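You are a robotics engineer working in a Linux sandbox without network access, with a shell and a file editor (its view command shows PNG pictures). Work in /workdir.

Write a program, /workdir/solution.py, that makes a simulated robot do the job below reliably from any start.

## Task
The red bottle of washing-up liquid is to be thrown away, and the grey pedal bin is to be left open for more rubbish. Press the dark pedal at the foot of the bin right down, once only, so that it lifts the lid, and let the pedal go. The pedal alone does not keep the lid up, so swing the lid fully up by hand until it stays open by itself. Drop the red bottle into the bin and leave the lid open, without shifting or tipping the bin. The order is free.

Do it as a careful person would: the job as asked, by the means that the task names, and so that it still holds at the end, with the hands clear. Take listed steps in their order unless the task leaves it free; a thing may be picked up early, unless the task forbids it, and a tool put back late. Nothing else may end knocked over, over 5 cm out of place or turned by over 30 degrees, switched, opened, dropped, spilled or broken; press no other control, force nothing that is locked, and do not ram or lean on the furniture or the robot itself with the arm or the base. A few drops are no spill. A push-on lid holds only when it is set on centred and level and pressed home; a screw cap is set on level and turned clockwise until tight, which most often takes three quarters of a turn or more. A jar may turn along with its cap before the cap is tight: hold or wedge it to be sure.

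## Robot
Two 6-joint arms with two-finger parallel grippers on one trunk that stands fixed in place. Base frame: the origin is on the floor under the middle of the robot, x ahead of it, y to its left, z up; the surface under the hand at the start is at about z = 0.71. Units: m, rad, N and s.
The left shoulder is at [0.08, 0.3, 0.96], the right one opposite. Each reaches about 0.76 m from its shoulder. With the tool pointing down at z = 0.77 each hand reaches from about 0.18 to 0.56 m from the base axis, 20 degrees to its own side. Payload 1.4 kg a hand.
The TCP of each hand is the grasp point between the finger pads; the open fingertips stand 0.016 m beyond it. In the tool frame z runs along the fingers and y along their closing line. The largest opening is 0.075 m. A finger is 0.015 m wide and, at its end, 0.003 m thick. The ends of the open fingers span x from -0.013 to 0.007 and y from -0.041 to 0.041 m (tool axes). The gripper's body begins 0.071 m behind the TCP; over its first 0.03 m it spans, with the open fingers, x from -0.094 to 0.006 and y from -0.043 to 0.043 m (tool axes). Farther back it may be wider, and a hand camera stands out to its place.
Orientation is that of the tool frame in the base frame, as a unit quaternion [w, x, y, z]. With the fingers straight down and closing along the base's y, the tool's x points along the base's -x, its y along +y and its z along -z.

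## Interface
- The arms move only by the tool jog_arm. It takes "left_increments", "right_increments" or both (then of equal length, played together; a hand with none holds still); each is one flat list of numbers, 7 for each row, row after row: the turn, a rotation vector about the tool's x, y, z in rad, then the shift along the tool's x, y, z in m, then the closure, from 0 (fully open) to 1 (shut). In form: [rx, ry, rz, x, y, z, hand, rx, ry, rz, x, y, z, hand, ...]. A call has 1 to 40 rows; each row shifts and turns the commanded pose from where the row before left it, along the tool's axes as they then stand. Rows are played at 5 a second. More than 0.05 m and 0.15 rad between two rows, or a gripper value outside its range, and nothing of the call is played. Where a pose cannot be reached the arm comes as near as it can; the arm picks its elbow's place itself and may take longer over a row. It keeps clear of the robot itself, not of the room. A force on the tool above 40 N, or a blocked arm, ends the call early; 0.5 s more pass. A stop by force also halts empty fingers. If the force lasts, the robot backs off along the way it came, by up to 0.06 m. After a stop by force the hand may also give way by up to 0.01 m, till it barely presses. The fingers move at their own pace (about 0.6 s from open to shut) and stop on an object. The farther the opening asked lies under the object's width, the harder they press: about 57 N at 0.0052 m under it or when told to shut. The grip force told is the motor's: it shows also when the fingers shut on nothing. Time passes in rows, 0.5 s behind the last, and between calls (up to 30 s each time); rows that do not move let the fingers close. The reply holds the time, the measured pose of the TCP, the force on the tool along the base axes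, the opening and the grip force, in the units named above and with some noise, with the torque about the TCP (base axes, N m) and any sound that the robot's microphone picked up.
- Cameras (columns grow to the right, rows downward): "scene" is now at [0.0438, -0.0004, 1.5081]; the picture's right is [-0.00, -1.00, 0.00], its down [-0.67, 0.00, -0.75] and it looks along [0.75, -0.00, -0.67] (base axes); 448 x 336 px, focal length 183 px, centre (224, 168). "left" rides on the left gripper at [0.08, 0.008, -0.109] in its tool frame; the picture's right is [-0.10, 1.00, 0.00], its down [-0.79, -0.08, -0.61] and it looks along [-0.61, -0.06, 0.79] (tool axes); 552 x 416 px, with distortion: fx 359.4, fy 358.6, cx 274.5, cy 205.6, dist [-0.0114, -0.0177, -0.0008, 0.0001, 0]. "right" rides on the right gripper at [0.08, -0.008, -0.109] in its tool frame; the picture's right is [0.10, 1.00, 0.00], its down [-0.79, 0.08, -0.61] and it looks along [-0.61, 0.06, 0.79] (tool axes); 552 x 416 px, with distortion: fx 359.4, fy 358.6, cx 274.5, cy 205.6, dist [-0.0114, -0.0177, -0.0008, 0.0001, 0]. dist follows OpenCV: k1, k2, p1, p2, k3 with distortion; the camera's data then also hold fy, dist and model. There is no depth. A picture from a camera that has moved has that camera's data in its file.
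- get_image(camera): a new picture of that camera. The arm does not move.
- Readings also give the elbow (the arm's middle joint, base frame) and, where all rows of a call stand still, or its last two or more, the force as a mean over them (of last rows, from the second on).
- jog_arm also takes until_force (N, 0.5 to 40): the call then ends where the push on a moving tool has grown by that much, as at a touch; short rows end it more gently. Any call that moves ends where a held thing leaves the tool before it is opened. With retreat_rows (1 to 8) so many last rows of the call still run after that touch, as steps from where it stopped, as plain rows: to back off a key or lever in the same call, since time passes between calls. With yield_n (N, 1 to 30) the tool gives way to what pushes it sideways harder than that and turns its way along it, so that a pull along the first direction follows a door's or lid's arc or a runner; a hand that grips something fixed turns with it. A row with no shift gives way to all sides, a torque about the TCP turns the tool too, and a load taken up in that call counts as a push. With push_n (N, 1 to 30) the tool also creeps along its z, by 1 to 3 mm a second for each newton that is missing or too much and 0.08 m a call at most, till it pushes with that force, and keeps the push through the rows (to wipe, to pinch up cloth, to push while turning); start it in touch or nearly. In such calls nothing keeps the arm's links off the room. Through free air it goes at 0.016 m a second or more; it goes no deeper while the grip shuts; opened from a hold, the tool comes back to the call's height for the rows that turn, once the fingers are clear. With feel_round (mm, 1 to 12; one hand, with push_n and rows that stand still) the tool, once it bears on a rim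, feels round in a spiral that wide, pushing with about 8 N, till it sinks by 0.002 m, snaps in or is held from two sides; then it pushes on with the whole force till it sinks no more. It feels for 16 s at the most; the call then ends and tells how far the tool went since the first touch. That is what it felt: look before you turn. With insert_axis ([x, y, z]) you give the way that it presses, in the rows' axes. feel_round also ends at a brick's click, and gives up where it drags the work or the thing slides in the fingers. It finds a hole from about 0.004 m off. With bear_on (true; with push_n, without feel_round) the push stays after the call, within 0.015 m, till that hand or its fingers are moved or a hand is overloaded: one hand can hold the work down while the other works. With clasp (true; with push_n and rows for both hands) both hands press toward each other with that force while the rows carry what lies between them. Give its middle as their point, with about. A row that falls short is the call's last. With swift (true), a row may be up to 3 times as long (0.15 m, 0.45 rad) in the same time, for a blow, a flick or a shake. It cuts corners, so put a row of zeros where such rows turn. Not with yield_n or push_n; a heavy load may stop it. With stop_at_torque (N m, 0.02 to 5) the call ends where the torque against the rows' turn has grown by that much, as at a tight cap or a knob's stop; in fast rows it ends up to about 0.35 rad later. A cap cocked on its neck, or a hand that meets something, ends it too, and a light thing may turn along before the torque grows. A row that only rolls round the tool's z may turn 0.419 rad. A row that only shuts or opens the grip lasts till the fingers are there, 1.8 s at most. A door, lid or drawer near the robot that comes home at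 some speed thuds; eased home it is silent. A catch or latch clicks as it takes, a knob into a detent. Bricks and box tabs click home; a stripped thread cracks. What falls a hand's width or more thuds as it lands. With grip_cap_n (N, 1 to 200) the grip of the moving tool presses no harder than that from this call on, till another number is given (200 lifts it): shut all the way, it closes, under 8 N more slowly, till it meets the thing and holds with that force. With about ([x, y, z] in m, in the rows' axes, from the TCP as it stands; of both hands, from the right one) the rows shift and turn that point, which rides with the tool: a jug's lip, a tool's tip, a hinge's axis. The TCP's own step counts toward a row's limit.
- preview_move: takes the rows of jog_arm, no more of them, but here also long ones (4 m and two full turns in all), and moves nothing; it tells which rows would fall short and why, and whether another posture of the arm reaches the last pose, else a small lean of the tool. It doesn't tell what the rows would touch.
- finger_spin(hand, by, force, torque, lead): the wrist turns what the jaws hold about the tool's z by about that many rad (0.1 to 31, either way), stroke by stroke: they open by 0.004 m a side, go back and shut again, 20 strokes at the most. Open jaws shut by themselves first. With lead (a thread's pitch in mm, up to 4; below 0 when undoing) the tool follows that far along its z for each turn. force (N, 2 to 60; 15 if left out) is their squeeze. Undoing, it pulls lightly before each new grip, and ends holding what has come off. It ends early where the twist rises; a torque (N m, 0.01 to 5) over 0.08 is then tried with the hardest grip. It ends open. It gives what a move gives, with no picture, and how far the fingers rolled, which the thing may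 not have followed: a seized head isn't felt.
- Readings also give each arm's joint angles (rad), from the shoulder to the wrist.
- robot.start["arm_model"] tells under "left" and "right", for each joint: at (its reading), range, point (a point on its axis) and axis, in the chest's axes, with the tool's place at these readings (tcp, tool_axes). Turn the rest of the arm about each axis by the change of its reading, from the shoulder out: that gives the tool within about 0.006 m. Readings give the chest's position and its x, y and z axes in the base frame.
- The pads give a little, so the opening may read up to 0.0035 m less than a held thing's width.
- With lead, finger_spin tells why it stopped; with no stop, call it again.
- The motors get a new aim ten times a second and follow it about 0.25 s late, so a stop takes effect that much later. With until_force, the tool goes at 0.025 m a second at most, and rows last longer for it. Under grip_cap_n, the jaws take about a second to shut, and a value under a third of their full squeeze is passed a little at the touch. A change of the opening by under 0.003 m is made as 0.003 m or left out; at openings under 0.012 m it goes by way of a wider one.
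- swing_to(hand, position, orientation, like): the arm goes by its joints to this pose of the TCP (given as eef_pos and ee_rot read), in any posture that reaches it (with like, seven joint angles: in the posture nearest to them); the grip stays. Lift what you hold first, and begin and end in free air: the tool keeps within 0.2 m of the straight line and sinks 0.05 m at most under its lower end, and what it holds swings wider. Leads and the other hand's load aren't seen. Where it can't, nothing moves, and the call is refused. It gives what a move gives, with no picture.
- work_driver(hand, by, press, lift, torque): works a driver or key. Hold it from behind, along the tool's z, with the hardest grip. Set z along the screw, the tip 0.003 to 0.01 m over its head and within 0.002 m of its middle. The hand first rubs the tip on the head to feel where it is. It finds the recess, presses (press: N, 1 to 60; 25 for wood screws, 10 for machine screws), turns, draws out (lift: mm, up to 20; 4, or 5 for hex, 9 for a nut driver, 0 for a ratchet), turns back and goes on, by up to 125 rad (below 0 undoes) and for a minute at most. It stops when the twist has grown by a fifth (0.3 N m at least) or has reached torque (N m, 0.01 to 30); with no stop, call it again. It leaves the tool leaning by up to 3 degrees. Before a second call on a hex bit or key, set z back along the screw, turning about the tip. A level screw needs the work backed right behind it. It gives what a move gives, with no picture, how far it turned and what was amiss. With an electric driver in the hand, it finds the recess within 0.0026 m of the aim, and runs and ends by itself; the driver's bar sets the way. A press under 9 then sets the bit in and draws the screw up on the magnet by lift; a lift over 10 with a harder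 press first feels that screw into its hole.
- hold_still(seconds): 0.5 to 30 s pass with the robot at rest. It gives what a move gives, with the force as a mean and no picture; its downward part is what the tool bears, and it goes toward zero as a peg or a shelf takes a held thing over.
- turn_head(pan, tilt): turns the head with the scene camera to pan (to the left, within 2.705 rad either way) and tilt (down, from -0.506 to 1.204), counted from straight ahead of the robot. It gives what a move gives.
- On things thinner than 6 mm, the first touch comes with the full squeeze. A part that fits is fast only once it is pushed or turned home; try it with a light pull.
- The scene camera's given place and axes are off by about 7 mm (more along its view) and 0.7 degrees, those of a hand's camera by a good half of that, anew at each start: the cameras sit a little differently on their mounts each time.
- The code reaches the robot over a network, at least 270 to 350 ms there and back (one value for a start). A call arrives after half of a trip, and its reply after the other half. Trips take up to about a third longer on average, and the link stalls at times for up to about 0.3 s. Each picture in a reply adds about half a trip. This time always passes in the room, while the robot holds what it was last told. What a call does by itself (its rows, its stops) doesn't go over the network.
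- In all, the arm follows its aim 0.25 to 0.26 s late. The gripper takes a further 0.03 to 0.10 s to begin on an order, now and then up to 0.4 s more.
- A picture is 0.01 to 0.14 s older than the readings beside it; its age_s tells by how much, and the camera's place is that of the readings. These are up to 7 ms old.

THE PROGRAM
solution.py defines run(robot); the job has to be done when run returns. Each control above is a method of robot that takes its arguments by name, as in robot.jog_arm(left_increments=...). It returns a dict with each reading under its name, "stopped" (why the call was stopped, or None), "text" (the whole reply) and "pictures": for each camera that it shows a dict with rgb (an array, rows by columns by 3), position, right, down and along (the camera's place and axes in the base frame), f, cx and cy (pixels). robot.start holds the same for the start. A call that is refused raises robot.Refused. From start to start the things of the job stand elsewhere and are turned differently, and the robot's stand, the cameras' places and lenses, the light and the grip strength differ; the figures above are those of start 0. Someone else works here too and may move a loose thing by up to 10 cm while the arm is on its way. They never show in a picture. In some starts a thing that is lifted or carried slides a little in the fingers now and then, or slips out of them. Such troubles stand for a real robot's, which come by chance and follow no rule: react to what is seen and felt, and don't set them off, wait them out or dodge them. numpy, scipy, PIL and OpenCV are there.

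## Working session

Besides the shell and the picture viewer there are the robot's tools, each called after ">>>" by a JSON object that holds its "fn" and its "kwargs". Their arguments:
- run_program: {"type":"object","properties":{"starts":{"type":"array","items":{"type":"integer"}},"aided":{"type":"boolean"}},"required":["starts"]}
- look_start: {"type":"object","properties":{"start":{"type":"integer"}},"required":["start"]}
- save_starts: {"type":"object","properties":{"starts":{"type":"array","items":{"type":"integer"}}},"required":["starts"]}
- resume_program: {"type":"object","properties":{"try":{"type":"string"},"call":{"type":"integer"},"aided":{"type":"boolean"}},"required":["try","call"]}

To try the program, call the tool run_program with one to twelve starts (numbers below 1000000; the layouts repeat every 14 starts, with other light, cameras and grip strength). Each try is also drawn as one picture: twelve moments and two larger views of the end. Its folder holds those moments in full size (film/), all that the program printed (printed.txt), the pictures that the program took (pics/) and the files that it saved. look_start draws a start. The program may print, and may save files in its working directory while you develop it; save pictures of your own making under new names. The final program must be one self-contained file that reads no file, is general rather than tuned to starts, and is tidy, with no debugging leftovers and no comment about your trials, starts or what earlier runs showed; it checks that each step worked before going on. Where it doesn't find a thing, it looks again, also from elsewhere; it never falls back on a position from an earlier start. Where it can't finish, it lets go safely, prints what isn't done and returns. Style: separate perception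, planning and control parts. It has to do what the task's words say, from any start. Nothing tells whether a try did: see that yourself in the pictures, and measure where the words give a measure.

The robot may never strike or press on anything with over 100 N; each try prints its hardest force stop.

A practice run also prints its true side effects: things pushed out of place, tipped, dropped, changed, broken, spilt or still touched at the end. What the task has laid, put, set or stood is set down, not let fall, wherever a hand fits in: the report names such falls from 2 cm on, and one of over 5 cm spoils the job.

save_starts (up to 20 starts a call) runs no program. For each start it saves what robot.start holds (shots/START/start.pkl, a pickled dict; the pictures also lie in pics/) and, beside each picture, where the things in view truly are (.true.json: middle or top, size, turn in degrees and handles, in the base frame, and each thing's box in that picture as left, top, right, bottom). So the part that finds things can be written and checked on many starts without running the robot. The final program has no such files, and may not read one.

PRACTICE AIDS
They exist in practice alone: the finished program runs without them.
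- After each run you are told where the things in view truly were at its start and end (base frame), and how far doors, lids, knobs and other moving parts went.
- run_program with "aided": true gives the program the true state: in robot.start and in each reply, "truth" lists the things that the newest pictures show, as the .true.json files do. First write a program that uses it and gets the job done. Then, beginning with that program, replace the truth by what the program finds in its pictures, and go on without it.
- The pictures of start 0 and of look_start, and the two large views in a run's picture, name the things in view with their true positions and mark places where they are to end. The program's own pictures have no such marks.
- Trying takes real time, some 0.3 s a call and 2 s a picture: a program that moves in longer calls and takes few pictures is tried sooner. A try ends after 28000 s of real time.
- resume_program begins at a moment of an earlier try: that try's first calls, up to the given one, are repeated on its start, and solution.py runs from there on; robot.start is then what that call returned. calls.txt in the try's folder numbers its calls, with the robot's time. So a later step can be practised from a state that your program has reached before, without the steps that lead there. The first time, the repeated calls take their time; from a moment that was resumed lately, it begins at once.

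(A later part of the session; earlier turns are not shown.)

```bash
cd /workdir && cat dev/p0_head.py dev/p1_shapes.py dev/p2_see.py
```

```text
"""Throw the red bottle into the pedal bin and leave the lid open.

One hand holds the pedal down while the other swings the lid fully up. Then the
bottle is taken by its neck, lowered into the bin and let go.

The file has four parts: the shapes of the things, perception (pictures to
places), planning (places to clear arm paths) and control (the steps of the job,
each with its check). Units are m, rad, N and s, in the robot's base frame.
"""
from dataclasses import astuple, dataclass, replace
from itertools import product

import cv2
import numpy as np
from scipy import ndimage
from scipy.spatial import cKDTree, distance
from scipy.spatial.transform import Rotation, Slerp

rad = np.radians
UP = np.array([0.0, 0.0, 1.0])


class Unfinished(Exception):
    """A step of the job could not be done."""


def turn_about(axis, angle):
    """Rotation matrices about base axis 0, 1 or 2, for an array of angles."""
    angle = np.asarray(angle, float)
    i, j = (axis + 1) % 3, (axis + 2) % 3
    out = np.zeros(angle.shape + (3, 3))
    out[..., axis, axis] = 1.0
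    out[..., i, i] = out[..., j, j] = np.cos(angle)
    out[..., j, i] = np.sin(angle)
    out[..., i, j] = -np.sin(angle)
    return out


def rotation_vector(matrix):
    return Rotation.from_matrix(matrix).as_rotvec()


def rotation_matrix(vector):
    return Rotation.from_rotvec(vector).as_matrix()


def length(vectors):
    return np.linalg.norm(vectors, axis=-1)


def unit(vectors):
    return vectors / length(vectors)[..., None]


def grid(*axes):
    """Every combination of the given values, one array for each axis."""
    return np.array(list(product(*axes)), float).T


# ------------------------------------------------------------------ shapes

DESK_Z = 0.71

BIN_RADIUS = 0.125
RIM_Z = DESK_Z + 0.345
HINGE = np.array([0.125, 0.0, DESK_Z + 0.349])          # in the bin's axes
LID_RADIUS = 0.126
LID_THICKNESS = 0.032
LID_BY_PEDAL = rad(68)                                  # as far as the pedal lifts the lid
LID_OPEN = rad(94)
PEDAL_MIDDLE = np.array([-0.151, 0.0, DESK_Z + 0.043])  # of its top, in the bin's axes
PEDAL_TRAVEL = 0.028

COLLAR_MIDDLE = 0.202                                   # over the bottle's foot
COLLAR_WIDTH = 0.031
STANDING_Z, LYING_Z = DESK_Z + COLLAR_MIDDLE, DESK_Z + 0.025    # the collar's heights


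@dataclass(frozen=True)
class Bin:
    """The bin's place. Its own x runs from the pedal to the hinge."""
    x: float
    y: float
    yaw: float
    lid: float

    @property
    def axes(self):
        return turn_about(2, self.yaw)

    @property
    def lid_axes(self):
        return self.axes @ turn_about(1, self.lid)

    def point(self, local):
        return np.asarray(local) @ self.axes.T + [self.x, self.y, 0.0]

    def lid_point(self, local):
        """A point given from the hinge, in the axes of the shut lid."""
        return np.asarray(local) @ self.lid_axes.T + self.point(HINGE)


@dataclass(frozen=True)
class Bottle:
    """The bottle's place: the middle of its collar, where its flat side faces, and how far it is tipped that way."""
    x: float
    y: float
    z: float
    yaw: float
    tilt: float

    @property
    def collar(self):
        return np.array([self.x, self.y, self.z])

    @property
    def axes(self):
        return turn_about(2, self.yaw) @ turn_about(1, self.tilt)

    @property
    def upright(self):
        return abs(self.tilt) < rad(30)

    def point(self, local):
        """A point given from the middle of the bottle's foot."""
        return (np.asarray(local) - COLLAR_MIDDLE * UP) @ self.axes.T + self.collar


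def rings(*profile):
    """Points on level circles about the z axis, each given as (radius, height); a pair of radii gives an oval."""
    around = turn_about(2, np.linspace(0, 2 * np.pi, 40, endpoint=False))[:, :2, 0]
    return np.vstack([np.column_stack([around * radius, np.full(40, height)]) for radius, height in profile])


def slab(x, y, z, rounding):
    """Points on a box with rounded upright edges that spans the ranges x, -y to y, and z."""
    corners = product((x[0] + rounding, x[1] - rounding), (rounding - y, y - rounding), z)
    return np.vstack([rings((rounding, 0.0))[::5] + corner for corner in corners])


# The convex parts whose outlines the cameras see.
PEDAL = slab((-0.024, 0.024), 0.046, (-0.009, 0.0), 0.012) + PEDAL_MIDDLE
LID = rings((LID_RADIUS, 0.001), (LID_RADIUS, 0.0055), (0.112, 0.018), (0.06, 0.03)) - [0.123, 0.0, 0.0]
TAB = slab((-0.2675, -0.245), 0.0345, (0.001, 0.008), 0.004)
RIM = rings((0.123, RIM_Z - 0.011), (0.123, RIM_Z))
WALL = rings(*[(0.122, DESK_Z + height) for height in (0.02, 0.07, 0.12, 0.334)])
FOOT = rings((BIN_RADIUS, DESK_Z), (BIN_RADIUS, DESK_Z + 0.02))

NOZZLE = rings((0.0098, 0.209), (0.0098, 0.222), (0.0077, 0.225))
COLLAR = rings((COLLAR_WIDTH / 2, 0.195), (COLLAR_WIDTH / 2, 0.209))
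SHOULDER = rings((0.0113, 0.1945), ((0.0162, 0.0194), 0.175), ((0.022, 0.032), 0.15), ((0.025, 0.039), 0.125),
                 ((0.021, 0.033), 0.085))
BELLY = rings(((0.021, 0.033), 0.085), ((0.025, 0.04), 0.02), ((0.022, 0.037), 0.0))


# -------------------------------------------------------------- perception

class View:
    """One picture, with its camera and its edges.

    The camera is not quite where it is said to be. Its error is a shift and a turn about a pivot: the
    camera itself on the head, the wrist on a hand. It is expected within doubt of the given error.
    """
    TURN_COST = 6.0     # what an edge's wrong direction counts as, in grains for each radian

    def __init__(self, picture, error=None, wrist=None):
        self.position = np.array(picture["position"])
        self.axes = np.array([picture[name] for name in ("right", "down", "along")])
        self.focal = np.array([picture["f"], picture.get("fy", picture["f"])])
        self.centre = np.array([picture["cx"], picture["cy"]]) - 0.5
        self.size = picture["rgb"].shape[1::-1]
        self.error = np.zeros(6) if error is None else error
        if wrist is None:
            self.pivot, self.grain = self.position, 1.0
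            self.doubt = np.repeat([0.006, rad(0.35)], 3) * (1.0 if error is None else 0.15)
        else:
            self.pivot, self.grain, self.doubt = wrist, 2.0, np.repeat([0.008, rad(2.5)], 3)

        lens = np.vstack([np.column_stack([np.diag(self.focal), self.centre]), UP])
        maps = cv2.initUndistortRectifyMap(lens, np.array(picture.get("dist", np.zeros(5))), None, lens,
                                           self.size, cv2.CV_32FC1)
        self.rgb = cv2.remap(picture["rgb"].astype(np.float32), *maps, cv2.INTER_LINEAR,
                             borderMode=cv2.BORDER_REPLICATE)
        red, green, blue = np.log(np.moveaxis(self.rgb, -1, 0) + 8)
        redness, blueness = (ndimage.gaussian_filter(channel - green, 0.6 * self.grain) for channel in (red, blue))
        self.grey = np.hypot(redness, blueness) < 0.22
        self.scarlet = (redness > 0.8) & (blueness < 0) & (blueness > -0.5 * redness)

        # An outline round a grey thing runs where the redness rises outwards; other edges must be stronger.
        bright = find_edges(0.3 * red + 0.5 * green + 0.2 * blue, 0.7 * self.grain, 0.2)
        coloured = find_edges(red - green, 1.2 * self.grain, 0.07)
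        self.edges = np.vstack([bright, bright * [1, 1, -1, -1, 1], coloured, coloured * [1, 1, -1, -1, 3]])
        self.tree = cKDTree(self.keys(self.edges[:, :2], self.edges[:, 2:4], self.edges[:, 4]))

    def keys(self, pixels, normals, faintness):
        return np.column_stack([pixels / self.grain, self.TURN_COST * normals, faintness])

    def nearest_edges(self, pixels, normals, reach):
        """For each outline point, the edge that suits it best, and how well (0 to 1)."""
        keys = self.keys(pixels, normals, np.zeros(len(pixels)))
        misfit, index = self.tree.query(keys, distance_upper_bound=3 * reach)
        return self.edges[np.minimum(index, len(self.edges) - 1), :2], np.exp(-0.5 * (misfit / reach) ** 2)

    def project(self, points, error):
        moved = (points - self.pivot - error[:3]) @ rotation_matrix(error[3:]) + self.pivot
        local = (moved - self.position) @ self.axes.T
        return self.centre + self.focal * local[..., :2] / np.maximum(local[..., 2:], 0.02)

    def shows(self, pixels):
        return np.all((pixels > 2) & (pixels < np.subtract(self.size, 3)), -1)

    def share(self, mask, points):
        """The share of the points that show within a mask."""
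        pixels = self.project(points, self.error)
        columns, rows = np.rint(pixels[self.shows(pixels)]).astype(int).T
        return mask[rows, columns].sum() / len(points)

    def point_at(self, pixel, z):
        """About where the ray through a pixel meets a level plane."""
        ray = rotation_matrix(self.error[3:]) @ (np.append((pixel - self.centre) / self.focal, 1.0) @ self.axes)
        return self.position + ray * (z - self.position[2]) / ray[2]


def find_edges(channel, blur, clear_step):
    """Rows (x, y, uphill x, uphill y, faintness) for the edges of a channel; a clear step has faintness 1."""
    dx, dy = (ndimage.gaussian_filter(channel, blur, order) for order in ((0, 1), (1, 0)))
    step = np.hypot(dx, dy) * blur * np.sqrt(2 * np.pi)
    rows, columns = np.nonzero(step > clear_step / 4)
    pixels, normals = np.column_stack([columns, rows]), unit(np.column_stack([dx[rows, columns], dy[rows, columns]]))
    before, here, after = (ndimage.map_coordinates(step, (pixels + way * normals).T[::-1], order=1, mode="nearest")
                           for way in (-1, 0, 1))
    offset = 0.5 * (after - before) / np.maximum(2 * here - before - after, 1e-9)
    return np.column_stack([pixels + offset[:, None] * normals, normals, clear_step / here])[here > np.maximum(before, after)]


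class Outline:
    """Evenly spaced points on what a view shows of the outlines of convex parts, given nearest first."""

    def __init__(self, view, parts, error):
        corners = view.project(np.vstack(parts), error)
        pieces, nearer, first = [], [], 0
        for number, part in enumerate(parts):
            hull = cv2.convexHull(corners[first:first + len(part)].astype(np.float32), returnPoints=False)[:, 0]
            ends = first + np.append(hull, hull[0])
            first += len(part)
            sides = np.diff(corners[ends], axis=0)
            outward = unit(sides + 1e-9)[:, ::-1] * [1, -1]
            marks = np.append(0.0, np.cumsum(length(sides)))
            side, share = np.divmod(np.interp(np.arange(0, marks[-1], 2 * view.grain), marks, range(len(ends))), 1)
            side = side.astype(int)
            pixels = corners[ends[side]] + share[:, None] * sides[side]
            seen = view.shows(pixels)
            for normals, levels in nearer:
                seen &= (pixels @ normals.T - levels).max(-1) > view.grain
            nearer.append((outward, (corners[ends[:-1]] * outward).sum(-1)))
            pieces.append([item[seen] for item in (ends[side], ends[side + 1], share, pixels, outward[side],
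                                                   np.full(len(side), number))])
        self.start, self.end, self.share, self.pixels, self.normals, self.part = map(np.concatenate, zip(*pieces))

    def moved(self, corners):
        return corners[self.start] + self.share[:, None] * (corners[self.end] - corners[self.start])


@dataclass(frozen=True)
class Fit:
    """A shape's figures and the camera's error that lay its outline on a view's edges, and how well."""
    figures: np.ndarray
    error: np.ndarray
    score: float
    matched: np.ndarray     # for each part, the share of its outline that lies on edges


def fit_shape(view, shape, guess, spread, trials=None, tries=6):
    """Fit shape(*figures), a list of convex parts, to a view.

    The figures are expected within spread of guess. The fit begins from the best few of the trial
    figures; without any, figures and camera errors are drawn from what is expected.
    """
    expected, spread = np.append(guess, view.error), np.append(spread, view.doubt)
    if trials is None:
        states = expected + spread * np.random.default_rng(0).normal(size=(1500, len(spread)))
    else:
        states = np.array([np.append(figures, view.error) for figures in trials])

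    def match(state, reach):
        outline = Outline(view, shape(*state[:-6]), state[-6:])
        return outline, *view.nearest_edges(outline.pixels, outline.normals, reach)

    def refine(state):
        for reach in (5.0, 4.0, 3.0, 3.0, 2.0, 2.0, 1.5, 1.5, 1.5):
            outline, edges, weights = match(state, reach)
            nudged = [outline.moved(view.project(np.vstack(shape(*other[:-6])), other[-6:]))
                      for other in state + 1e-3 * np.diag(spread)]
            slopes = ((nudged - outline.pixels) * outline.normals).sum(-1) / 1e-3 / view.grain
            misses = ((edges - outline.pixels) * outline.normals).sum(-1) / view.grain
            weighted = 2 * slopes * weights / reach ** 2
            state = state + spread * np.linalg.solve(weighted @ slopes.T + np.eye(len(state)),
                                                     weighted @ misses - (state - expected) / spread)
        outline, _, weights = match(state, 1.5)
        sums, counts = (np.bincount(outline.part, each, len(shape(*guess))) for each in (weights, None))
        score = (weights - 0.2).sum() - 0.5 * np.sum(((state - expected) / spread) ** 2)
        return Fit(state[:-6], state[-6:], score, sums / np.maximum(counts, 5))

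    rough = [(match(state, 3.0)[2] - 0.5).sum() for state in states]
    return max(map(refine, states[np.argsort(rough)[-tries:]]), key=lambda fit: fit.score)


def bin_parts(*figures):
    bin_ = Bin(*figures)
    return [bin_.point(PEDAL), bin_.lid_point(LID), bin_.lid_point(TAB), *map(bin_.point, (RIM, WALL, FOOT))]


def find_bin(view, yaw, lid):
    """Search the desk in the head's view. Gives the bin and the camera's error, or None."""
    core = rings(*[(0.1, DESK_Z + height) for height in (0.05, 0.15, 0.25, 0.34)])[::4]
    places = grid(np.arange(0.3, 0.9, 0.01), np.arange(-0.5, 0.5, 0.01)).T
    places = [(x, y) for x, y in places if view.share(view.grey, core + [x, y, 0.0]) > 0.8]
    if not places:
        return None
    x, y = fit_shape(view, lambda x, y: bin_parts(x, y, yaw, lid)[1:], (0.5, 0.0), (0.5, 0.5), places).figures
    turns = [(x, y, yaw + turn) for turn in rad(np.arange(-80, 81, 8))]
    fit = fit_shape(view, lambda *place: bin_parts(*place, lid), (x, y, yaw), (0.05, 0.05, 2.0), turns, len(turns))
    note('bin', fit)
    pedal, lid_seen, _, _, wall, _ = fit.matched
    return (Bin(*fit.figures, lid), fit.error) if pedal > 0.42 and lid_seen > 0.6 and wall > 0.6 else None


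def find_bin_again(view, bin_):
    """Find the bin near its last place, also where an arm hides a part of it. Gives it, or None."""
    steps = np.arange(-0.12, 0.121, 0.01)
    trials = grid(steps, steps, [0.0]).T + astuple(bin_)[:3]
    fit = fit_shape(view, lambda *place: bin_parts(*place, bin_.lid)[1:], astuple(bin_)[:3], (0.05, 0.05, rad(5)), trials)
    note('bin', fit)
    return Bin(*fit.figures, bin_.lid) if fit.matched[0] > 0.35 else None


def find_lid(view, bin_):
    """How far the lid stands open in the head's view, or None."""
    def shape(*figures):
        return bin_parts(*figures)[1:]

    trials = [astuple(replace(bin_, lid=angle)) for angle in rad(np.arange(0, 101, 2))]
    fit = fit_shape(view, shape, astuple(bin_), (0.001, 0.001, rad(1), 2.0), trials, tries=4)
    note('lid', fit)
    return fit.figures[3] if fit.matched[0] > 0.35 else None


def find_pedal(view, bin_):
    """Find the pedal in a hand's view. Gives the hand's error, or None."""
    def shape(*place):
        return [Bin(*place, 0.0).point(part) for part in (PEDAL, WALL, FOOT)]

    fit = fit_shape(view, shape, astuple(bin_)[:3], (0.001, 0.001, rad(1)), tries=10)
    note('pedal', fit)
    pedal, wall, _ = fit.matched
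    return fit.error if pedal > 0.35 and wall > 0.4 else None


def fit_bottle(view, parts, guess, spread, trials=None):
    """Fit these parts of the bottle, listed from the top down. The fit's shares are in that order, too."""
    way = 1 if (view.position - guess.collar) @ guess.axes[:, 2] > 0 else -1

    def shape(*figures):
        return [Bottle(*figures).point(part) for part in parts[::way]]

    fit = fit_shape(view, shape, astuple(guess), spread, trials and list(map(astuple, trials)), tries=10)
    return replace(fit, matched=fit.matched[::way])


def find_bottle(view, bin_):
    """Search a view for the bottle, standing or lying on the desk, not in the bin. Gives it, or None."""
    red_core = rings((0.008, 0.12), (0.008, 0.135), (0.008, 0.15))[::10]
    opening = cv2.convexHull(np.rint(view.project(bin_.point(RIM), view.error)).astype(np.int32))
    blobs, count = ndimage.label(cv2.fillConvexPoly(view.scarlet.astype(np.uint8), opening, 0))
    sizes = np.bincount(blobs.ravel())
    fits = []
    for blob in sorted(range(1, count + 1), key=lambda blob: -sizes[blob])[:3]:
        pixel = np.array(ndimage.center_of_mass(blobs == blob))[::-1]
        standing = [Bottle(*view.point_at(pixel, DESK_Z + 0.135)[:2] + (dx, dy), STANDING_Z, yaw, 0.0)
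                    for dx, dy, yaw in product(*[np.arange(-0.05, 0.051, 0.01)] * 2, rad([0, 45, 90, 135]))]
        lying = [Bottle(*(view.point_at(pixel, LYING_Z) + turn_about(2, yaw) @ (along, across, 0.0))[:2], LYING_Z,
                        yaw, np.pi / 2)
                 for along, across, yaw in product(np.arange(0.03, 0.14, 0.01), (-0.01, 0.0, 0.01),
                                                   rad(np.arange(0, 360, 10)))]
        for trials, spread in ((standing, (0.1, 0.1, 0.001, 3.0, rad(1))), (lying, (0.1, 0.1, 0.005, 3.0, rad(4)))):
            trials = [bottle for bottle in trials if view.share(view.scarlet, bottle.point(red_core)) > 0.6]
            if trials:
                fits.append(fit_bottle(view, (NOZZLE, COLLAR, SHOULDER, BELLY), trials[len(trials) // 2], spread, trials))
    best = max(fits, key=lambda fit: fit.score, default=None)
    note('bottle', best)
    if best is None or best.score < 15:
        return None
    _, collar, shoulder, belly = best.matched
    return Bottle(*best.figures) if shoulder > 0.45 and (collar > 0.45 or belly > 0.65) else None


def find_bottle_near(view, bottle):
    """Find the bottle in a hand's near view: the top of a standing one, the whole of a fallen one.

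    Gives the bottle and the hand's error, or None.
    """
    if bottle.upright:
        fit = fit_bottle(view, (NOZZLE, COLLAR, SHOULDER), bottle, (0.015, 0.015, 0.001, rad(20), rad(1)))
        seen = fit.matched.min() > 0.45 and fit.matched.mean() > 0.62
    else:
        fit = fit_bottle(view, (NOZZLE, COLLAR, SHOULDER, BELLY), bottle, (0.015, 0.015, 0.004, rad(4), rad(3)))
        seen = fit.matched[2] > 0.45 and fit.matched[[1, 3]].max() > 0.45
    note('cap', fit)
    return (Bottle(*fit.figures), fit.error) if seen else None
```

```bash
cd /workdir && cat dev/p3_arm.py dev/sb.sh dev/sum.sh dev/ed.py dev/logs.py dev/mkr.sh dev/r_bottle.py; ls runs | tail -20; ls runs/016_start57
```

```text
# ---------------------------------------------------------------- planning

LEVEL_TOOL = np.array([[0.0, 0.0, 1.0], [0.0, 1.0, 0.0], [-1.0, 0.0, 0.0]])
FINGERTIP = np.array([0.0, 0.0, 0.016])             # in the tool's axes
FULL_OPENING = 0.075


def tool_axes(heading, pitch, roll=0.0):
    """The tool's axes; pitch is 0 with level fingers and a right angle with them down."""
    return turn_about(2, heading) @ turn_about(1, pitch) @ LEVEL_TOOL @ turn_about(2, roll)


def heading_of(tool):
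    """The heading of a tool whose closing line is about level."""
    return np.arctan2(-tool[..., 0, 1], tool[..., 1, 1])


def hand_balls(opening):
    """Balls (x, y, z, radius) that cover the hand, in the tool's axes; the fingertips come first."""
    gap = opening / 2
    tips = [(0.0, s * (gap + 0.002), z, 0.006) for z in (0.010, -0.005) for s in (-1, 1)]
    fingers = [(x, s * (gap + y), z, r) for x, y, z, r in (
        (-0.018, 0.004, -0.008, 0.007), (-0.002, 0.006, -0.026, 0.009), (-0.032, 0.007, -0.024, 0.009),
        (-0.003, 0.014, -0.050, 0.012), (-0.032, 0.014, -0.048, 0.012), (-0.055, 0.012, -0.044, 0.012),
        (-0.086, 0.015, -0.060, 0.012)) for s in (-1, 1)]
    slide = [(x, y, -0.072, 0.014) for x in (-0.005, -0.044, -0.083) for y in (-0.033, 0.0, 0.033)]
    motors = [(-0.044, 0.0, z, 0.033) for z in (-0.10, -0.13, -0.16, -0.19)]
    camera = [(0.015, 0.0, -0.125, 0.012), (0.05, 0.0, -0.125, 0.012), (0.089, 0.0, -0.121, 0.028)]
    return np.array(tips + fingers + slide + motors + camera)


TIP_BALLS, FINGER_BALLS = 4, 18


class ArmModel:
    """Closed-form kinematics of one arm, for arrays of postures.

    A posture is (heading, shoulder, elbow, wrist pitch, wrist yaw, roll).
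    """
    SHOULDER_OUT, UPPER_ARM, FOREARM, FOREARM_RISE, WRIST = 0.02, 0.264, 0.245, 0.06, 0.0739
    TCP_FROM_WRIST = np.array([0.044, 0.0, 0.1664])
    STIFFNESS = np.array([80.0, 80.0, 80.0, 10.0, 10.0, 10.0])      # N m / rad

    def __init__(self, start, side):
        model = start["arm_model"][side]
        points = np.array(model["point"]) + start["chest position"]
        self.side = side
        self.base = np.array([points[0, 0], points[0, 1], points[1, 2]])
        limits = np.array(model["range"])[[0, 1, 3, 4, 5, 6]]
        limits[0] = -rad(100), rad(100)
        limits[4] -= np.pi / 2
        self.limits = limits

    def frames(self, posture):
        """The joints' places (shoulder, elbow, bend, wrist pitch, wrist yaw), the wrist's axes, the tool's."""
        heading, shoulder, elbow, pitch, yaw, roll = np.moveaxis(posture, -1, 0)
        plane = turn_about(2, heading)
        upper, fore, wrist = (plane @ turn_about(1, a - np.pi / 2)
                              for a in (shoulder, shoulder + elbow, shoulder + elbow + pitch))
        steps = [self.base + self.SHOULDER_OUT * plane[..., 0], self.UPPER_ARM * upper[..., 0],
                 self.FOREARM_RISE * fore[..., 2], self.FOREARM * fore[..., 0], self.WRIST * wrist[..., 0]]
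        tool = wrist @ turn_about(2, yaw) @ LEVEL_TOOL @ turn_about(2, roll)
        return np.cumsum(steps, axis=0), wrist, tool

    def pose(self, posture):
        joints, _, tool = self.frames(posture)
        return joints[-1] + tool @ self.TCP_FROM_WRIST, tool

    def posture(self, position, tool):
        """The posture for a pose, and the angle that it has to spare (below 0: out of reach)."""
        wrist = position - tool @ self.TCP_FROM_WRIST - self.base
        heading = np.arctan2(wrist[..., 1], wrist[..., 0])
        local = turn_about(2, -heading) @ tool
        yaw = np.arcsin(np.clip(local[..., 1, 2], -1, 1))
        lean = np.pi / 2 + np.arctan2(-local[..., 2, 2], local[..., 0, 2])
        roll = np.arctan2(local[..., 1, 0], local[..., 1, 1])
        out = length(wrist[..., :2]) - self.SHOULDER_OUT - self.WRIST * np.sin(lean)
        high = wrist[..., 2] - self.WRIST * np.cos(lean)
        span, upper, fore = np.hypot(out, high), self.UPPER_ARM, np.hypot(self.FOREARM, self.FOREARM_RISE)
        bend = np.arccos(np.clip((span ** 2 - upper ** 2 - fore ** 2) / (2 * upper * fore), -1, 1))
        shoulder = np.arctan2(out, high) - np.arctan2(fore * np.sin(bend), upper + fore * np.cos(bend))
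        elbow = bend + np.arctan2(self.FOREARM_RISE, self.FOREARM)
        posture = np.stack([heading, shoulder, elbow, lean - shoulder - elbow, yaw, roll], -1)
        spare = np.minimum(posture - self.limits[:, 0], self.limits[:, 1] - posture).min(-1)
        stretch = bend - 0.15 - 10 * np.maximum(span - upper - fore, 0)
        return posture, np.minimum(spare, stretch)

    def levers(self, posture):
        """How far the fingertips rise for each radian of each joint."""
        position, tool = self.pose(posture[..., None, :] + 1e-4 * np.eye(7, 6))
        height = (position + tool @ FINGERTIP)[..., 2]
        return (height[..., :6] - height[..., 6:]) / 1e-4

    def give(self, posture):
        """How far the soft joints turn for each newton that pushes the fingertips up."""
        return self.levers(posture) / self.STIFFNESS

    def balls(self, posture, opening, hanging=None):
        """Middles and radii of balls that cover the hand, the arm and, last, what hangs from the hand.

        Those of a hanging thing are given from the TCP, in level axes with x ahead of the hand.
        """
        (shoulder, elbow, bend, pitch, yaw), wrist, tool = self.frames(posture)
        tcp = (yaw + tool @ self.TCP_FROM_WRIST)[..., None, :]
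        links = [(yaw + 0.068 * wrist[..., 2], 0.042), (pitch, 0.048), (elbow, 0.062)]
        links += [(bend + t * (pitch - bend), 0.052 - 0.018 * t) for t in (0.05, 0.25, 0.45, 0.65, 0.85)]
        links += [(shoulder + t * (elbow - shoulder), 0.048) for t in (0.5, 0.75)]
        hand = hand_balls(opening)
        middles = [tcp + hand[:, :3] @ np.swapaxes(tool, -1, -2), np.stack([middle for middle, _ in links], -2)]
        radii = [hand[:, 3], [radius for _, radius in links]]
        if hanging is not None:
            middles.append(tcp + hanging[:, :3] @ turn_about(2, -heading_of(tool)))
            radii.append(hanging[:, 3])
        return np.concatenate(middles, -2), np.concatenate(radii)


def box_gap(*overs):
    """Signed distance to a box or a cylinder, from how far a point lies beyond each of its bounds."""
    overs = np.stack(np.broadcast_arrays(*overs), -1)
    return length(np.maximum(overs, 0)) + np.minimum(overs.max(-1), 0)


#!/bin/bash
sed -E 's/<[a-z_]+//; s/\| [-0-9.]+ [0-9.]+ \([^)]*\)/|/; s/stopped in row/ROW/; s/\((left|right) hand\): the held.*one\./SLIP/; s/ +/ /g' runs/$1/detail.txt | grep -vE "${2:-^XX}" | cut -c1-130
#!/bin/bash
# short table of the bottle part of a run
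grep -E "${2:-grip_bottle|carry|let_go|set_down|lift}" runs/$1/detail.txt | grep -v 'w 7[45]  |.*, 0) $' | sed -E 's/<[a-z_]+//; s/\| [-0-9.]+ [0-9.]+ \([^)]*\)/|/; s/stopped in row/ROW/; s/\((left|right) hand\): the held.*one\./SLIP/' | cut -c1-140
def sub(path, old, new):
    s=open(path).read()
    assert s.count(old)==1, (path, old, s.count(old))
    open(path,'w').write(s.replace(old,new))
def between(path, a, b, new):
    s=open(path).read(); i=s.index(a); j=s.index(b,i) if b else len(s)
    open(path,'w').write(s[:i]+new+s[j:])
import pickle,numpy as np
from PIL import Image, ImageDraw
def loadlog(run): return pickle.load(open(f'/workdir/runs/{run}/log.pkl','rb'))
def pics(run):
    out=[]
    for i,(n,kw,d) in enumerate(loadlog(run)):
        for c,p in (d.get('pictures') or {}).items(): out.append((i,kw.get('tag',''),c,p,d))
    return out
def sheet(items,cols,w,out='/workdir/pics/a.png'):
    h=int(w*items[0][1].shape[0]/items[0][1].shape[1]); W=Image.new('RGB',(cols*w,((len(items)+cols-1)//cols)*h))
    for i,(t,a) in enumerate(items):
        im=Image.fromarray(a).resize((w,h),Image.BICUBIC); ImageDraw.Draw(im).text((3,3),t,fill=(255,255,0)); W.paste(im,((i%cols)*w,(i//cols)*h))
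    W.save(out)
#!/bin/bash
# dev build for resuming: mkr.sh <run> [extra file]
cd /workdir/dev
python3 - "$1" > /tmp/hex.py <<'EOP'
import sys,pickle
d=pickle.load(open(f'/workdir/runs/{sys.argv[1]}/log.pkl','rb'))[0][2]
print('START_HEX="%s"'%pickle.dumps({k:d[k] for k in('arm_model','chest position')},2).hex())
EOP
cat p[0-6]*.py dbg.py /tmp/hex.py r_bottle.py $2 > ../solution.py; python3 -m py_compile ../solution.py

# dev only: resume with the lid open, go straight to the bottle
class Resumed:
    def __init__(s,robot):
        s._r=robot; s.Refused=robot.Refused
        s.start=dict(pickle.loads(bytes.fromhex(START_HEX)),**{k:v for k,v in robot.start.items() if k!='arm_model'})
        s.start['head pan, tilt']=[0.0,0.73]
    def __getattr__(s,n): return getattr(s._r,n)
def resumed_job(robot):
    job=Job(Logged(Resumed(robot)))
    job.head.glance=None
    for arm in job.arms:
        if arm.opening<0.01: arm.closure=SHUT
    job.bin,job.head.error=job.head.search(find_bin,0.0,LID_OPEN); job.pressed=True
    return job
def run(robot):
    try:
        job=resumed_job(robot)
        if 'prepare' in globals(): prepare(job)
        job.throw_away(); job.check_lid_open(); print('done')
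    except Unfinished as e: print('UNFINISHED',e)
    finally: pickle.dump(LOG,open('log.pkl','wb'))
013_start42
013_start43
013_start44
013_start45
013_start46
013_start47
013_start48
013_start49
013_start50
013_start51
014_start49
015_start49
016_start56
016_start57
016_start58
016_start60
016_start61
016_start63
016_start65
016_start68
calls.txt
detail.txt
film
film.png
log.pkl
pics
printed.txt
solution.py
```

```bash
cd /workdir && cat runs/016_start57/printed.txt | head -20; dev/sb.sh 016_start57 'press|bear_down|swing_lid|aim_at| lid | pedal | bin |release' | tail -62
```

```text
topple 177
lies ([0.333, 0.249, 0.735], -99.0, 90)
Trouble with the bottle: it is not where it was seen.
The bottle is in the bin and the lid stands open.
77 throw_away l 154.5 420,234,737 miss 11,1,-2 off -9,-3,-12 L0.0 F -7,1,2 w 72 | ('381,241,735', 90) 
78 let_go l 156.4 419,234,738 miss 12,1,-3 off -9,-3,-12 L0.0 F -1,0,0 w 75 | ('381,241,735', 90) 
79 let_go l 158.2 419,234,738 miss 12,1,-3 off -9,-3,-12 L0.0 F -1,0,0 w 75 | ('381,241,735', 90) 
80 back_off l 162.3 413,236,886 miss -4,2,11 off -9,-3,-13 L0.0 F -3,0,-2 w 75 | ('382,241,735', 90) 
 81 bottle [ 0.278 0.251 0.735 173.31 90.02 ] 44 [0.73 0.82 0.74 0.76] [ 0. -0. -9. 0.1 0.4 -0. ]
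82 travel l 166.3 277,330,971 miss -7,0,9 off -8,-4,-13 L0.0 F 6,0,2 w 75 | ('382,241,735', 90) 
 83 bottle [ 0.278 0.251 0.735 173.045 89.803] 44 [0.74 0.78 0.74 0.76] [ 0. -0. -9. 0.1 0.4 -0. ]
84 grip_bottle l 169.1 276,330,970 miss -6,0,10 off -8,-4,-13 L0.0 F 4,0,1 w 75 | ('382,241,735', 90) 
85 travel l 171.3 278,251,827 miss -12,2,8 off -10,-3,-12 L0.0 F 1,1,2 w 75 | ('382,241,735', 90) 
 86 cap [ 0.282 0.252 0.732 173.402 90.713] 99 [0.64 0.9 0.64 0.71] [-27.4 -22. 0.6 4.8 -3.5 -0.2]
87 grip_bottle l 175.6 281,251,795 miss 4,0,0 off -15,-5,0 L0.0 F -3,1,1 w 75 | ('406,304,735', 90) 
 88 cap [ 0.297 0.288 0.732 174.011 87.332] 8 [0.53 0.26 0.17 0.3 ] [-32.9 -32.6 12.3 -0. -2.9 -0.6]
89 let_go l 178.9 281,251,795 miss 4,0,0 off -15,-5,0 L0.0 F -3,0,0 w 75 | ('406,304,735', 90) 
90 let_go l 180.7 282,251,795 miss 4,0,0 off -15,-5,0 L0.0 F -2,0,1 w 75 | ('406,304,735', 90) 
91 back_off l 184.8 284,251,949 miss -1,0,6 off -15,-5,1 L0.0 F 0,0,-2 w 75 | ('406,304,735', 90) 
 92 bottle [ 0.29 0.322 0.733 170.558 87.616] 29 [0.23 0.43 0.61 0.71] [ 0. -0. -8.9 0.1 0.4 -0. ]
93 travel l 188.5 274,330,979 miss -4,0,1 off -14,-7,-3 L0.0 F 1,0,0 w 75 | ('406,304,735', 90) 
 94 bottle [ 0.305 0.316 0.735 171.396 90.562] 39 [0.78 0.59 0.78 0.7 ] [ 0. -0. -9. 0.1 0.4 -0. ]
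95 grip_bottle l 191.2 274,330,979 miss -4,0,1 off -14,-7,-3 L0.0 F 3,0,1 w 75 | ('406,304,735', 90) 
96 travel l 193.3 290,320,836 miss -5,-1,-3 off -16,-5,-1 L0.0 F 1,1,3 w 75 | ('406,304,735', 90) 
 97 cap [ 0.308 0.321 0.735 171.437 90.562] 98 [0.63 0.93 0.67 0.65] [-28.7 -22.6 0. 5.9 -3.7 -0. ]
98 grip_bottle l 197.1 300,322,793 miss 5,-1,2 off -16,-2,1 L0.0 F -5,-3,1 w 75 | ('406,304,735', 90) 
 99 cap [ 0.306 0.319 0.735 171.565 91.097] 102 [0.62 0.92 0.64 0.51] [-28.8 -23.5 1.6 6.2 -3.3 -0.3]
100 grip_bottle l 200.8 313,320,766 miss -6,-2,-1 off -17,-2,1 L0.0 F 0,0,2 w 75 | ('406,304,735', 90) 
 101 cap [ 0.301 0.317 0.735 171.981 93.166] 110 [0.59 0.92 0.65 0.39] [-27.7 -23.7 2.3 6.3 -2.1 -0.3]
102 grip_bottle l 204.8 303,317,736 miss 1,-1,-1 off -21,-2,1 L0.0 F -1,0,3 w 75 | ('406,304,735', 90) 
 103 cap [ 0.299 0.315 0.735 171.991 92.893] 105 [0.65 0.94 0.59 0.19] [-25.8 -23.7 3. 6.5 -1. -0.5]
104 grip_bottle l 208.4 302,314,733 miss 1,0,2 off -22,-1,1 L0.0 F 1,1,1 w 75 | ('406,304,735', 90) 
105 grip_bottle l 210.3 301,313,733 miss 1,1,2 off -23,-1,1 L0.0 F 0,1,2 w 36 | ('406,304,735', 90) 
106 lift_bottle l 211.6 302,313,733 miss 1,1,2 off -22,-1,1 L-2.8 F 0,0,0 w 36 | ('406,304,735', 90) 
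107 lift_bottle l 213.2 295,312,753 miss 2,2,7 off -22,-1,2 L-2.8 F 6,1,-7 w 36 | ('399,303,747', 83) 
108 lift_bottle l 215.1 292,311,784 miss -1,2,1 off -22,-1,1 L-10.8 F 0,1,-5 w 36 | ('393,302,766', 72) 
109 lift_bottle l 216.7 284,311,810 miss 1,2,0 off -22,-1,1 L-12.4 F 0,0,-6 w 36 | ('380,301,782', 62) 
110 lift_bottle l 218.3 277,310,834 miss 2,3,1 off -22,-1,1 L-12.0 F 0,-1,-6 w 36 | ('368,301,796', 52) 
111 lift_bottle l 220.0 272,310,859 miss 1,2,1 off -22,-1,1 L-12.6 F 1,0,-7 w 35 | ('354,301,810', 40) 
112 lift_bottle l 222.2 267,309,886 miss 0,3,-1 off -22,-1,1 L-13.6 F 1,-1,-5 w 33 | ('330,304,823', 19) 
113 lift_bottle l 223.8 257,310,909 miss 4,2,1 off -22,-1,2 L-12.7 F -2,-1,-7 w 29 | ('303,304,838', 4) 
114 lift_bottle l 225.5 250,309,935 miss 5,2,0 off -22,-1,2 L-13.4 F -1,0,-8 w 29 | ('296,304,863', 4) 
115 lift_bottle l 227.1 245,308,960 miss 4,2,0 off -22,-1,2 L-13.8 F -1,0,-7 w 29 | ('290,303,889', 4) 
116 lift_bottle l 228.7 239,308,984 miss 3,2,1 off -22,-1,2 L-13.7 F 0,0,-8 w 29 | ('285,303,913', 4) 
117 lift_bottle l 230.7 240,311,991 miss 2,0,-6 off -22,-6,1 L-14.1 F 1,0,-5 w 29 | ('288,315,921', 5) 
118 travel l 236.0 380,254,1118 miss -1,-76,194 off -16,-3,-16 L-14.1 F -1,1,-9 w 29 | ('456,247,1107', 44) 
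119 travel l 241.3 356,186,1385 miss 22,-8,-73 off 2,-7,-21 L-14.1 F 0,2,-8 w 29 | ('400,166,1452', 100) 
121 bring_into_bin l 245.0 374,176,1350 miss 5,1,-38 off 0,-5,-22 L-14.1 F 0,1,-4 w 29 | ('425,153,1404', 88) 
122 bring_into_bin l 246.3 380,177,1341 miss -1,1,-29 off 0,-5,-22 L-14.1 F 0,-1,-1 w 29 | ('431,152,1394', 87) 
123 bring_into_bin l 247.6 381,177,1338 miss -2,1,-26 off -1,-5,-22 L-14.1 F 0,0,-2 w 29 | ('433,152,1390', 87) 
124 bring_into_bin l 248.9 381,177,1338 miss -2,0,-26 off -1,-5,-22 L-14.1 F 0,-1,-2 w 29 | ('433,153,1390', 87) 
125 bring_into_bin l 254.5 512,-71,1351 miss 4,-9,-39 off -1,-5,-22 L-14.1 F -5,3,-10 w 29 | ('552,-120,1402', 88) 
126 bring_into_bin l 255.7 512,-75,1353 miss 3,-5,-41 off -1,-5,-22 L-14.1 F 0,0,-3 w 29 | ('552,-125,1405', 88) 
127 bring_into_bin l 257.0 508,-76,1364 miss 8,-5,-52 off -1,-5,-22 L-14.1 F -3,2,-8 w 29 | ('552,-128,1411', 89) 
128 bring_into_bin l 258.2 507,-74,1365 miss 9,-6,-53 off -1,-5,-22 L-14.1 F -2,2,-6 w 29 | ('546,-124,1422', 90) 
129 bring_into_bin l 259.4 507,-74,1365 miss 9,-6,-53 off -1,-5,-22 L-14.1 F 1,-1,-4 w 29 | ('546,-124,1422', 90) 
130 bring_into_bin l 262.7 531,-93,1218 miss -8,6,-36 off -5,-2,-22 L-14.1 F 1,0,-6 w 29 | ('578,-148,1252', 75) 
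131 bring_into_bin l 263.9 531,-91,1213 miss -7,4,-31 off -5,-2,-22 L-14.1 F 13,-10,3 w 29 | ('578,-147,1245', 75) 
132 bring_into_bin l 265.2 528,-92,1211 miss -4,6,-29 off -5,-1,-22 L-14.1 F 6,-6,0 w 29 | ('576,-147,1243', 74) 
133 bring_into_bin l 266.4 529,-90,1210 miss -5,4,-28 off -6,-2,-22 L-14.1 F 4,-4,-2 w 29 | ('576,-147,1243', 74) 
134 bring_into_bin l 267.6 528,-91,1210 miss -5,4,-28 off -6,-2,-22 L-14.1 F 3,-2,-4 w 29 | ('576,-147,1243', 74) 
135 let_go l 269.1 522,-86,1292 miss 2,-1,-110 off -1,-5,-22 L-14.1 F 3,-3,2 w 74 | ('550,-98,760', 90) thud
136 let_go l 270.8 522,-86,1292 miss 2,-1,-110 off -1,-5,-22 L-14.1 F 4,-3,2 w 74 | ('550,-98,760', 90) 
 bottle None
138 travel l 277.6 275,328,980 miss -5,2,0 off -22,-5,-1 L0.0 F 2,0,1 w 74 | ('550,-98,760', 90) 
 bottle None
```

```bash
cd /workdir && cat runs/016_start60/printed.txt | head -20; dev/sb.sh 016_start60 'press|bear_down|swing_lid|aim_at| lid | pedal | bin |release|travel|let_go|back_off' | sed -n '12,62p'
```

```text
topple 167
lies ([0.344, 0.199, 0.735], -110.0, 90)
Trouble with the bottle: the fingers did not shut on it where they should.
Trouble with the bottle: the fingers did not shut on it where they should.
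Trouble with the bottle: the fingers did not shut on it where they should.
Trouble with the bottle: the fingers did not shut on it where they should.
Trouble with the bottle: the fingers did not shut on it where they should.
Trouble with the bottle: the fingers did not shut on it where they should.
Trouble with the bottle: the fingers did not shut on it where they should.
Trouble with the bottle: the left arm was stopped: stopped in row 6 (left hand): the held thing left the tool; the commanded pose is now the measured one.
Not done: the bottle is not known to be in the bin. The reason: no hand has room to take the bottle to the bin.
58 do l 125.7 386,172,907 miss 1,1,8 off -19,10,0 L0.0 F 3,0,0 w 0 | ('344,199,735', 90) 
59 do l 127.5 385,173,984 miss 3,0,11 off -19,10,0 L0.0 F -2,1,-5 w 0 | ('344,199,735', 90) 
60 do l 130.3 385,173,984 miss 3,1,11 off -19,10,0 L0.0 F 0,0,-3 w 0 | ('344,199,735', 90) 
 61 bottle [ 0.258 0.24 0.734 159.605 89.061] 56 [0.85 0.64 0.85 0.76] [ 0. 0. -3.7 -0.3 0.4 -0. ]
 64 bottle [ 0.258 0.241 0.734 159.288 89.467] 56 [0.86 0.61 0.85 0.76] [ 0. 0. -3.7 -0.3 0.4 -0. ]
65 grip_bottle l 138.9 268,328,978 miss 2,2,2 off -17,3,12 L0.0 F 0,0,-2 w 75 | ('344,199,735', 90) 
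 67 cap [ 0.268 0.243 0.739 159.988 85.947] 64 [0. 0. 0.59 0.71] [-14.5 3.3 -7.2 3. -1.5 3.4]
68 grip_bottle l 145.6 364,207,801 miss 4,0,2 off -9,16,-7 L0.0 F -6,1,0 w 75 | ('344,199,735', 90) 
 69 cap [ 0.268 0.24 0.734 160.11 86.582] 64 [0. 0. 0.74 0.51] [-17.8 3.2 -8.6 2.5 -2.2 3. ]
70 grip_bottle l 149.6 372,202,783 miss 1,-1,0 off -9,14,-8 L0.0 F -6,2,1 w 75 | ('344,199,735', 90) 
 71 cap [ 0.268 0.24 0.734 159.801 87.076] 65 [0. 0. 0.72 0.49] [-20.6 3.4 -7.5 2.7 -2.8 2.9]
72 grip_bottle l 154.5 384,197,742 miss 1,0,-7 off -10,15,-6 L0.0 F -6,2,7 w 75 | ('345,198,735', 90) 
73 grip_bottle l 155.8 384,197,741 miss 1,0,-6 off -10,15,-6 L0.0 F -6,2,11 w 75 | ('345,198,735', 90) 
74 grip_bottle l 157.1 384,196,741 miss 1,1,-6 off -10,15,-6 L0.0 F -6,3,16 w 75 | ('345,199,735', 90) 
75 grip_bottle l 158.3 384,197,740 miss 1,0,-5 off -10,15,-6 L0.0 F -6,2,18 w 75 | ('345,199,735', 90) 
76 grip_bottle l 159.6 384,197,739 miss 1,0,-4 off -10,15,-6 L0.0 F -6,3,21 w 75 | ('345,199,735', 90) 
77 grip_bottle l 160.9 384,197,739 miss 1,0,-4 off -10,15,-6 L0.0 F -6,4,23 w 74 | ('345,199,735', 90) 
78 throw_away l 163.1 397,204,739 miss 17,14,-4 off -11,14,-6 L0.0 F -9,-2,23 w 74 | ('357,203,735', 90) 
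 82 bottle [ 0.276 0.229 0.734 174.338 88.333] 51 [0.7 0.77 0.78 0.72] [ 0. 0. -3.7 -0.3 0.4 -0. ]
 84 bottle [ 0.277 0.228 0.733 174.18 89.538] 56 [0.68 0.85 0.78 0.84] [ 0. 0. -3.7 -0.3 0.4 -0. ]
85 grip_bottle l 178.1 272,330,948 miss -2,0,32 off -15,10,-5 L0.0 F 3,1,2 w 75 | ('371,209,735', 90) 
 87 cap [ 0.273 0.229 0.731 173.808 91.823] 102 [0.62 0.88 0.61 0.64] [-20.7 -2.1 4.7 3.8 -1.2 2.1]
88 grip_bottle l 185.8 297,224,790 miss -21,5,5 off -17,12,4 L0.0 F -3,1,3 w 75 | ('371,209,735', 90) 
 89 cap [ 0.272 0.228 0.732 174.49 91.552] 115 [0.61 0.88 0.58 0.62] [-19.3 -1.6 6. 3.3 -0.3 2.2]
90 grip_bottle l 190.3 309,220,762 miss -34,8,3 off -18,11,5 L0.0 F -1,-1,2 w 75 | ('371,209,735', 90) 
 91 cap [ 0.269 0.232 0.733 174.395 93.355] 119 [0.58 0.83 0.62 0.46] [-17. -2.6 7.2 4.9 1.2 2.1]
92 grip_bottle l 194.9 296,227,734 miss -24,5,1 off -21,15,6 L0.0 F -4,-1,15 w 75 | ('371,209,735', 90) 
 93 cap [ 0.265 0.218 0.733 174.802 93.066] 120 [0.56 0.85 0.65 0.2 ] [-13.3 0.3 5.7 0.4 3. 1.7]
94 grip_bottle l 199.4 292,212,730 miss -25,6,5 off -23,2,4 L0.0 F 2,0,14 w 75 | ('371,209,735', 90) 
95 grip_bottle l 200.7 291,211,730 miss -24,7,5 off -23,2,4 L0.0 F 2,0,15 w 75 | ('371,209,735', 90) 
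96 grip_bottle l 201.9 291,211,729 miss -24,7,6 off -23,2,4 L0.0 F 2,1,17 w 75 | ('371,209,735', 90) 
97 grip_bottle l 203.2 291,211,729 miss -23,7,6 off -23,2,4 L0.0 F 3,0,18 w 75 | ('371,209,735', 90) 
98 grip_bottle l 204.5 291,211,729 miss -23,7,6 off -23,2,4 L0.0 F 3,1,17 w 75 | ('371,209,735', 90) 
99 grip_bottle l 206.4 291,211,729 miss -23,7,6 off -23,2,4 L0.0 F 2,0,19 w 63 | ('372,207,735', 90) 
 103 bottle [ 0.29 0.215 0.732 179.827 85.237] 32 [0.43 0.24 0.66 0.65] [ 0. -0. -3.7 -0.3 0.4 -0. ]
 105 bottle [ 0.276 0.223 0.734 176.06 89.98 ] 54 [0.65 0.74 0.78 0.85] [ 0. 0. -3.7 -0.3 0.4 -0. ]
106 grip_bottle l 221.6 261,330,967 miss 9,0,13 off -23,-1,4 L0.0 F -1,-1,-2 w 75 | ('372,207,735', 90) 
 108 cap [ 0.266 0.224 0.734 176.35 91.247] 91 [0.63 0.88 0.65 0.41] [-9. -1.5 7.8 3.8 2. 1.9]
109 grip_bottle l 228.6 273,222,797 miss 1,1,-2 off -17,12,7 L0.0 F -1,1,2 w 75 | ('372,207,735', 90) 
 110 cap [ 0.272 0.225 0.734 176.136 89.623] 98 [0.63 0.88 0.56 0.52] [-8.5 -1.5 7. 4.5 1.3 2.1]
111 grip_bottle l 232.7 275,225,763 miss 2,0,2 off -13,14,7 L0.0 F -3,0,2 w 75 | ('372,207,735', 90) 
 112 cap [ 0.27 0.224 0.734 176.63 92.898] 93 [0.55 0.87 0.64 0.14] [-6.6 -1.7 7.2 4.3 2.7 1.7]
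113 grip_bottle l 236.8 273,223,735 miss -1,0,0 off -16,13,7 L0.0 F -2,2,4 w 75 | ('372,207,735', 90) 
 114 cap [ 0.269 0.22 0.734 176.5 92.063] 89 [0.56 0.87 0.53 0.13] [-4.8 -0.9 6.6 3.4 3.5 1.6]
115 grip_bottle l 240.3 272,219,734 miss 0,1,1 off -17,10,7 L0.0 F 2,0,-1 w 75 | ('372,207,735', 90) 
116 grip_bottle l 242.2 270,221,734 miss 2,-1,1 off -17,10,7 L0.0 F 1,0,0 w 44 | ('372,208,735', 90) 
 120 bottle [ 0.276 0.224 0.733 175.237 90.451] 47 [0.59 0.72 0.7 0.74] [ 0. 0. -3.7 -0.3 0.4 -0. ]
 122 bottle [ 0.277 0.224 0.734 175.685 90.248] 54 [0.63 0.72 0.78 0.85] [ 0. 0. -3.7 -0.3 0.4 -0. ]
123 grip_bottle l 256.6 267,328,978 miss 3,2,2 off -19,9,3 L0.0 F 0,0,-2 w 74 | ('372,208,735', 90) 
 125 cap [ 0.274 0.228 0.733 175.599 88.803] 103 [0.65 0.88 0.64 0.7 ] [-4.1 -2.3 7.8 4.3 1.9 1.9]
126 grip_bottle l 263.1 282,231,794 miss 0,-4,1 off -11,12,8 L0.0 F -2,0,1 w 74 | ('372,208,735', 90) 
```

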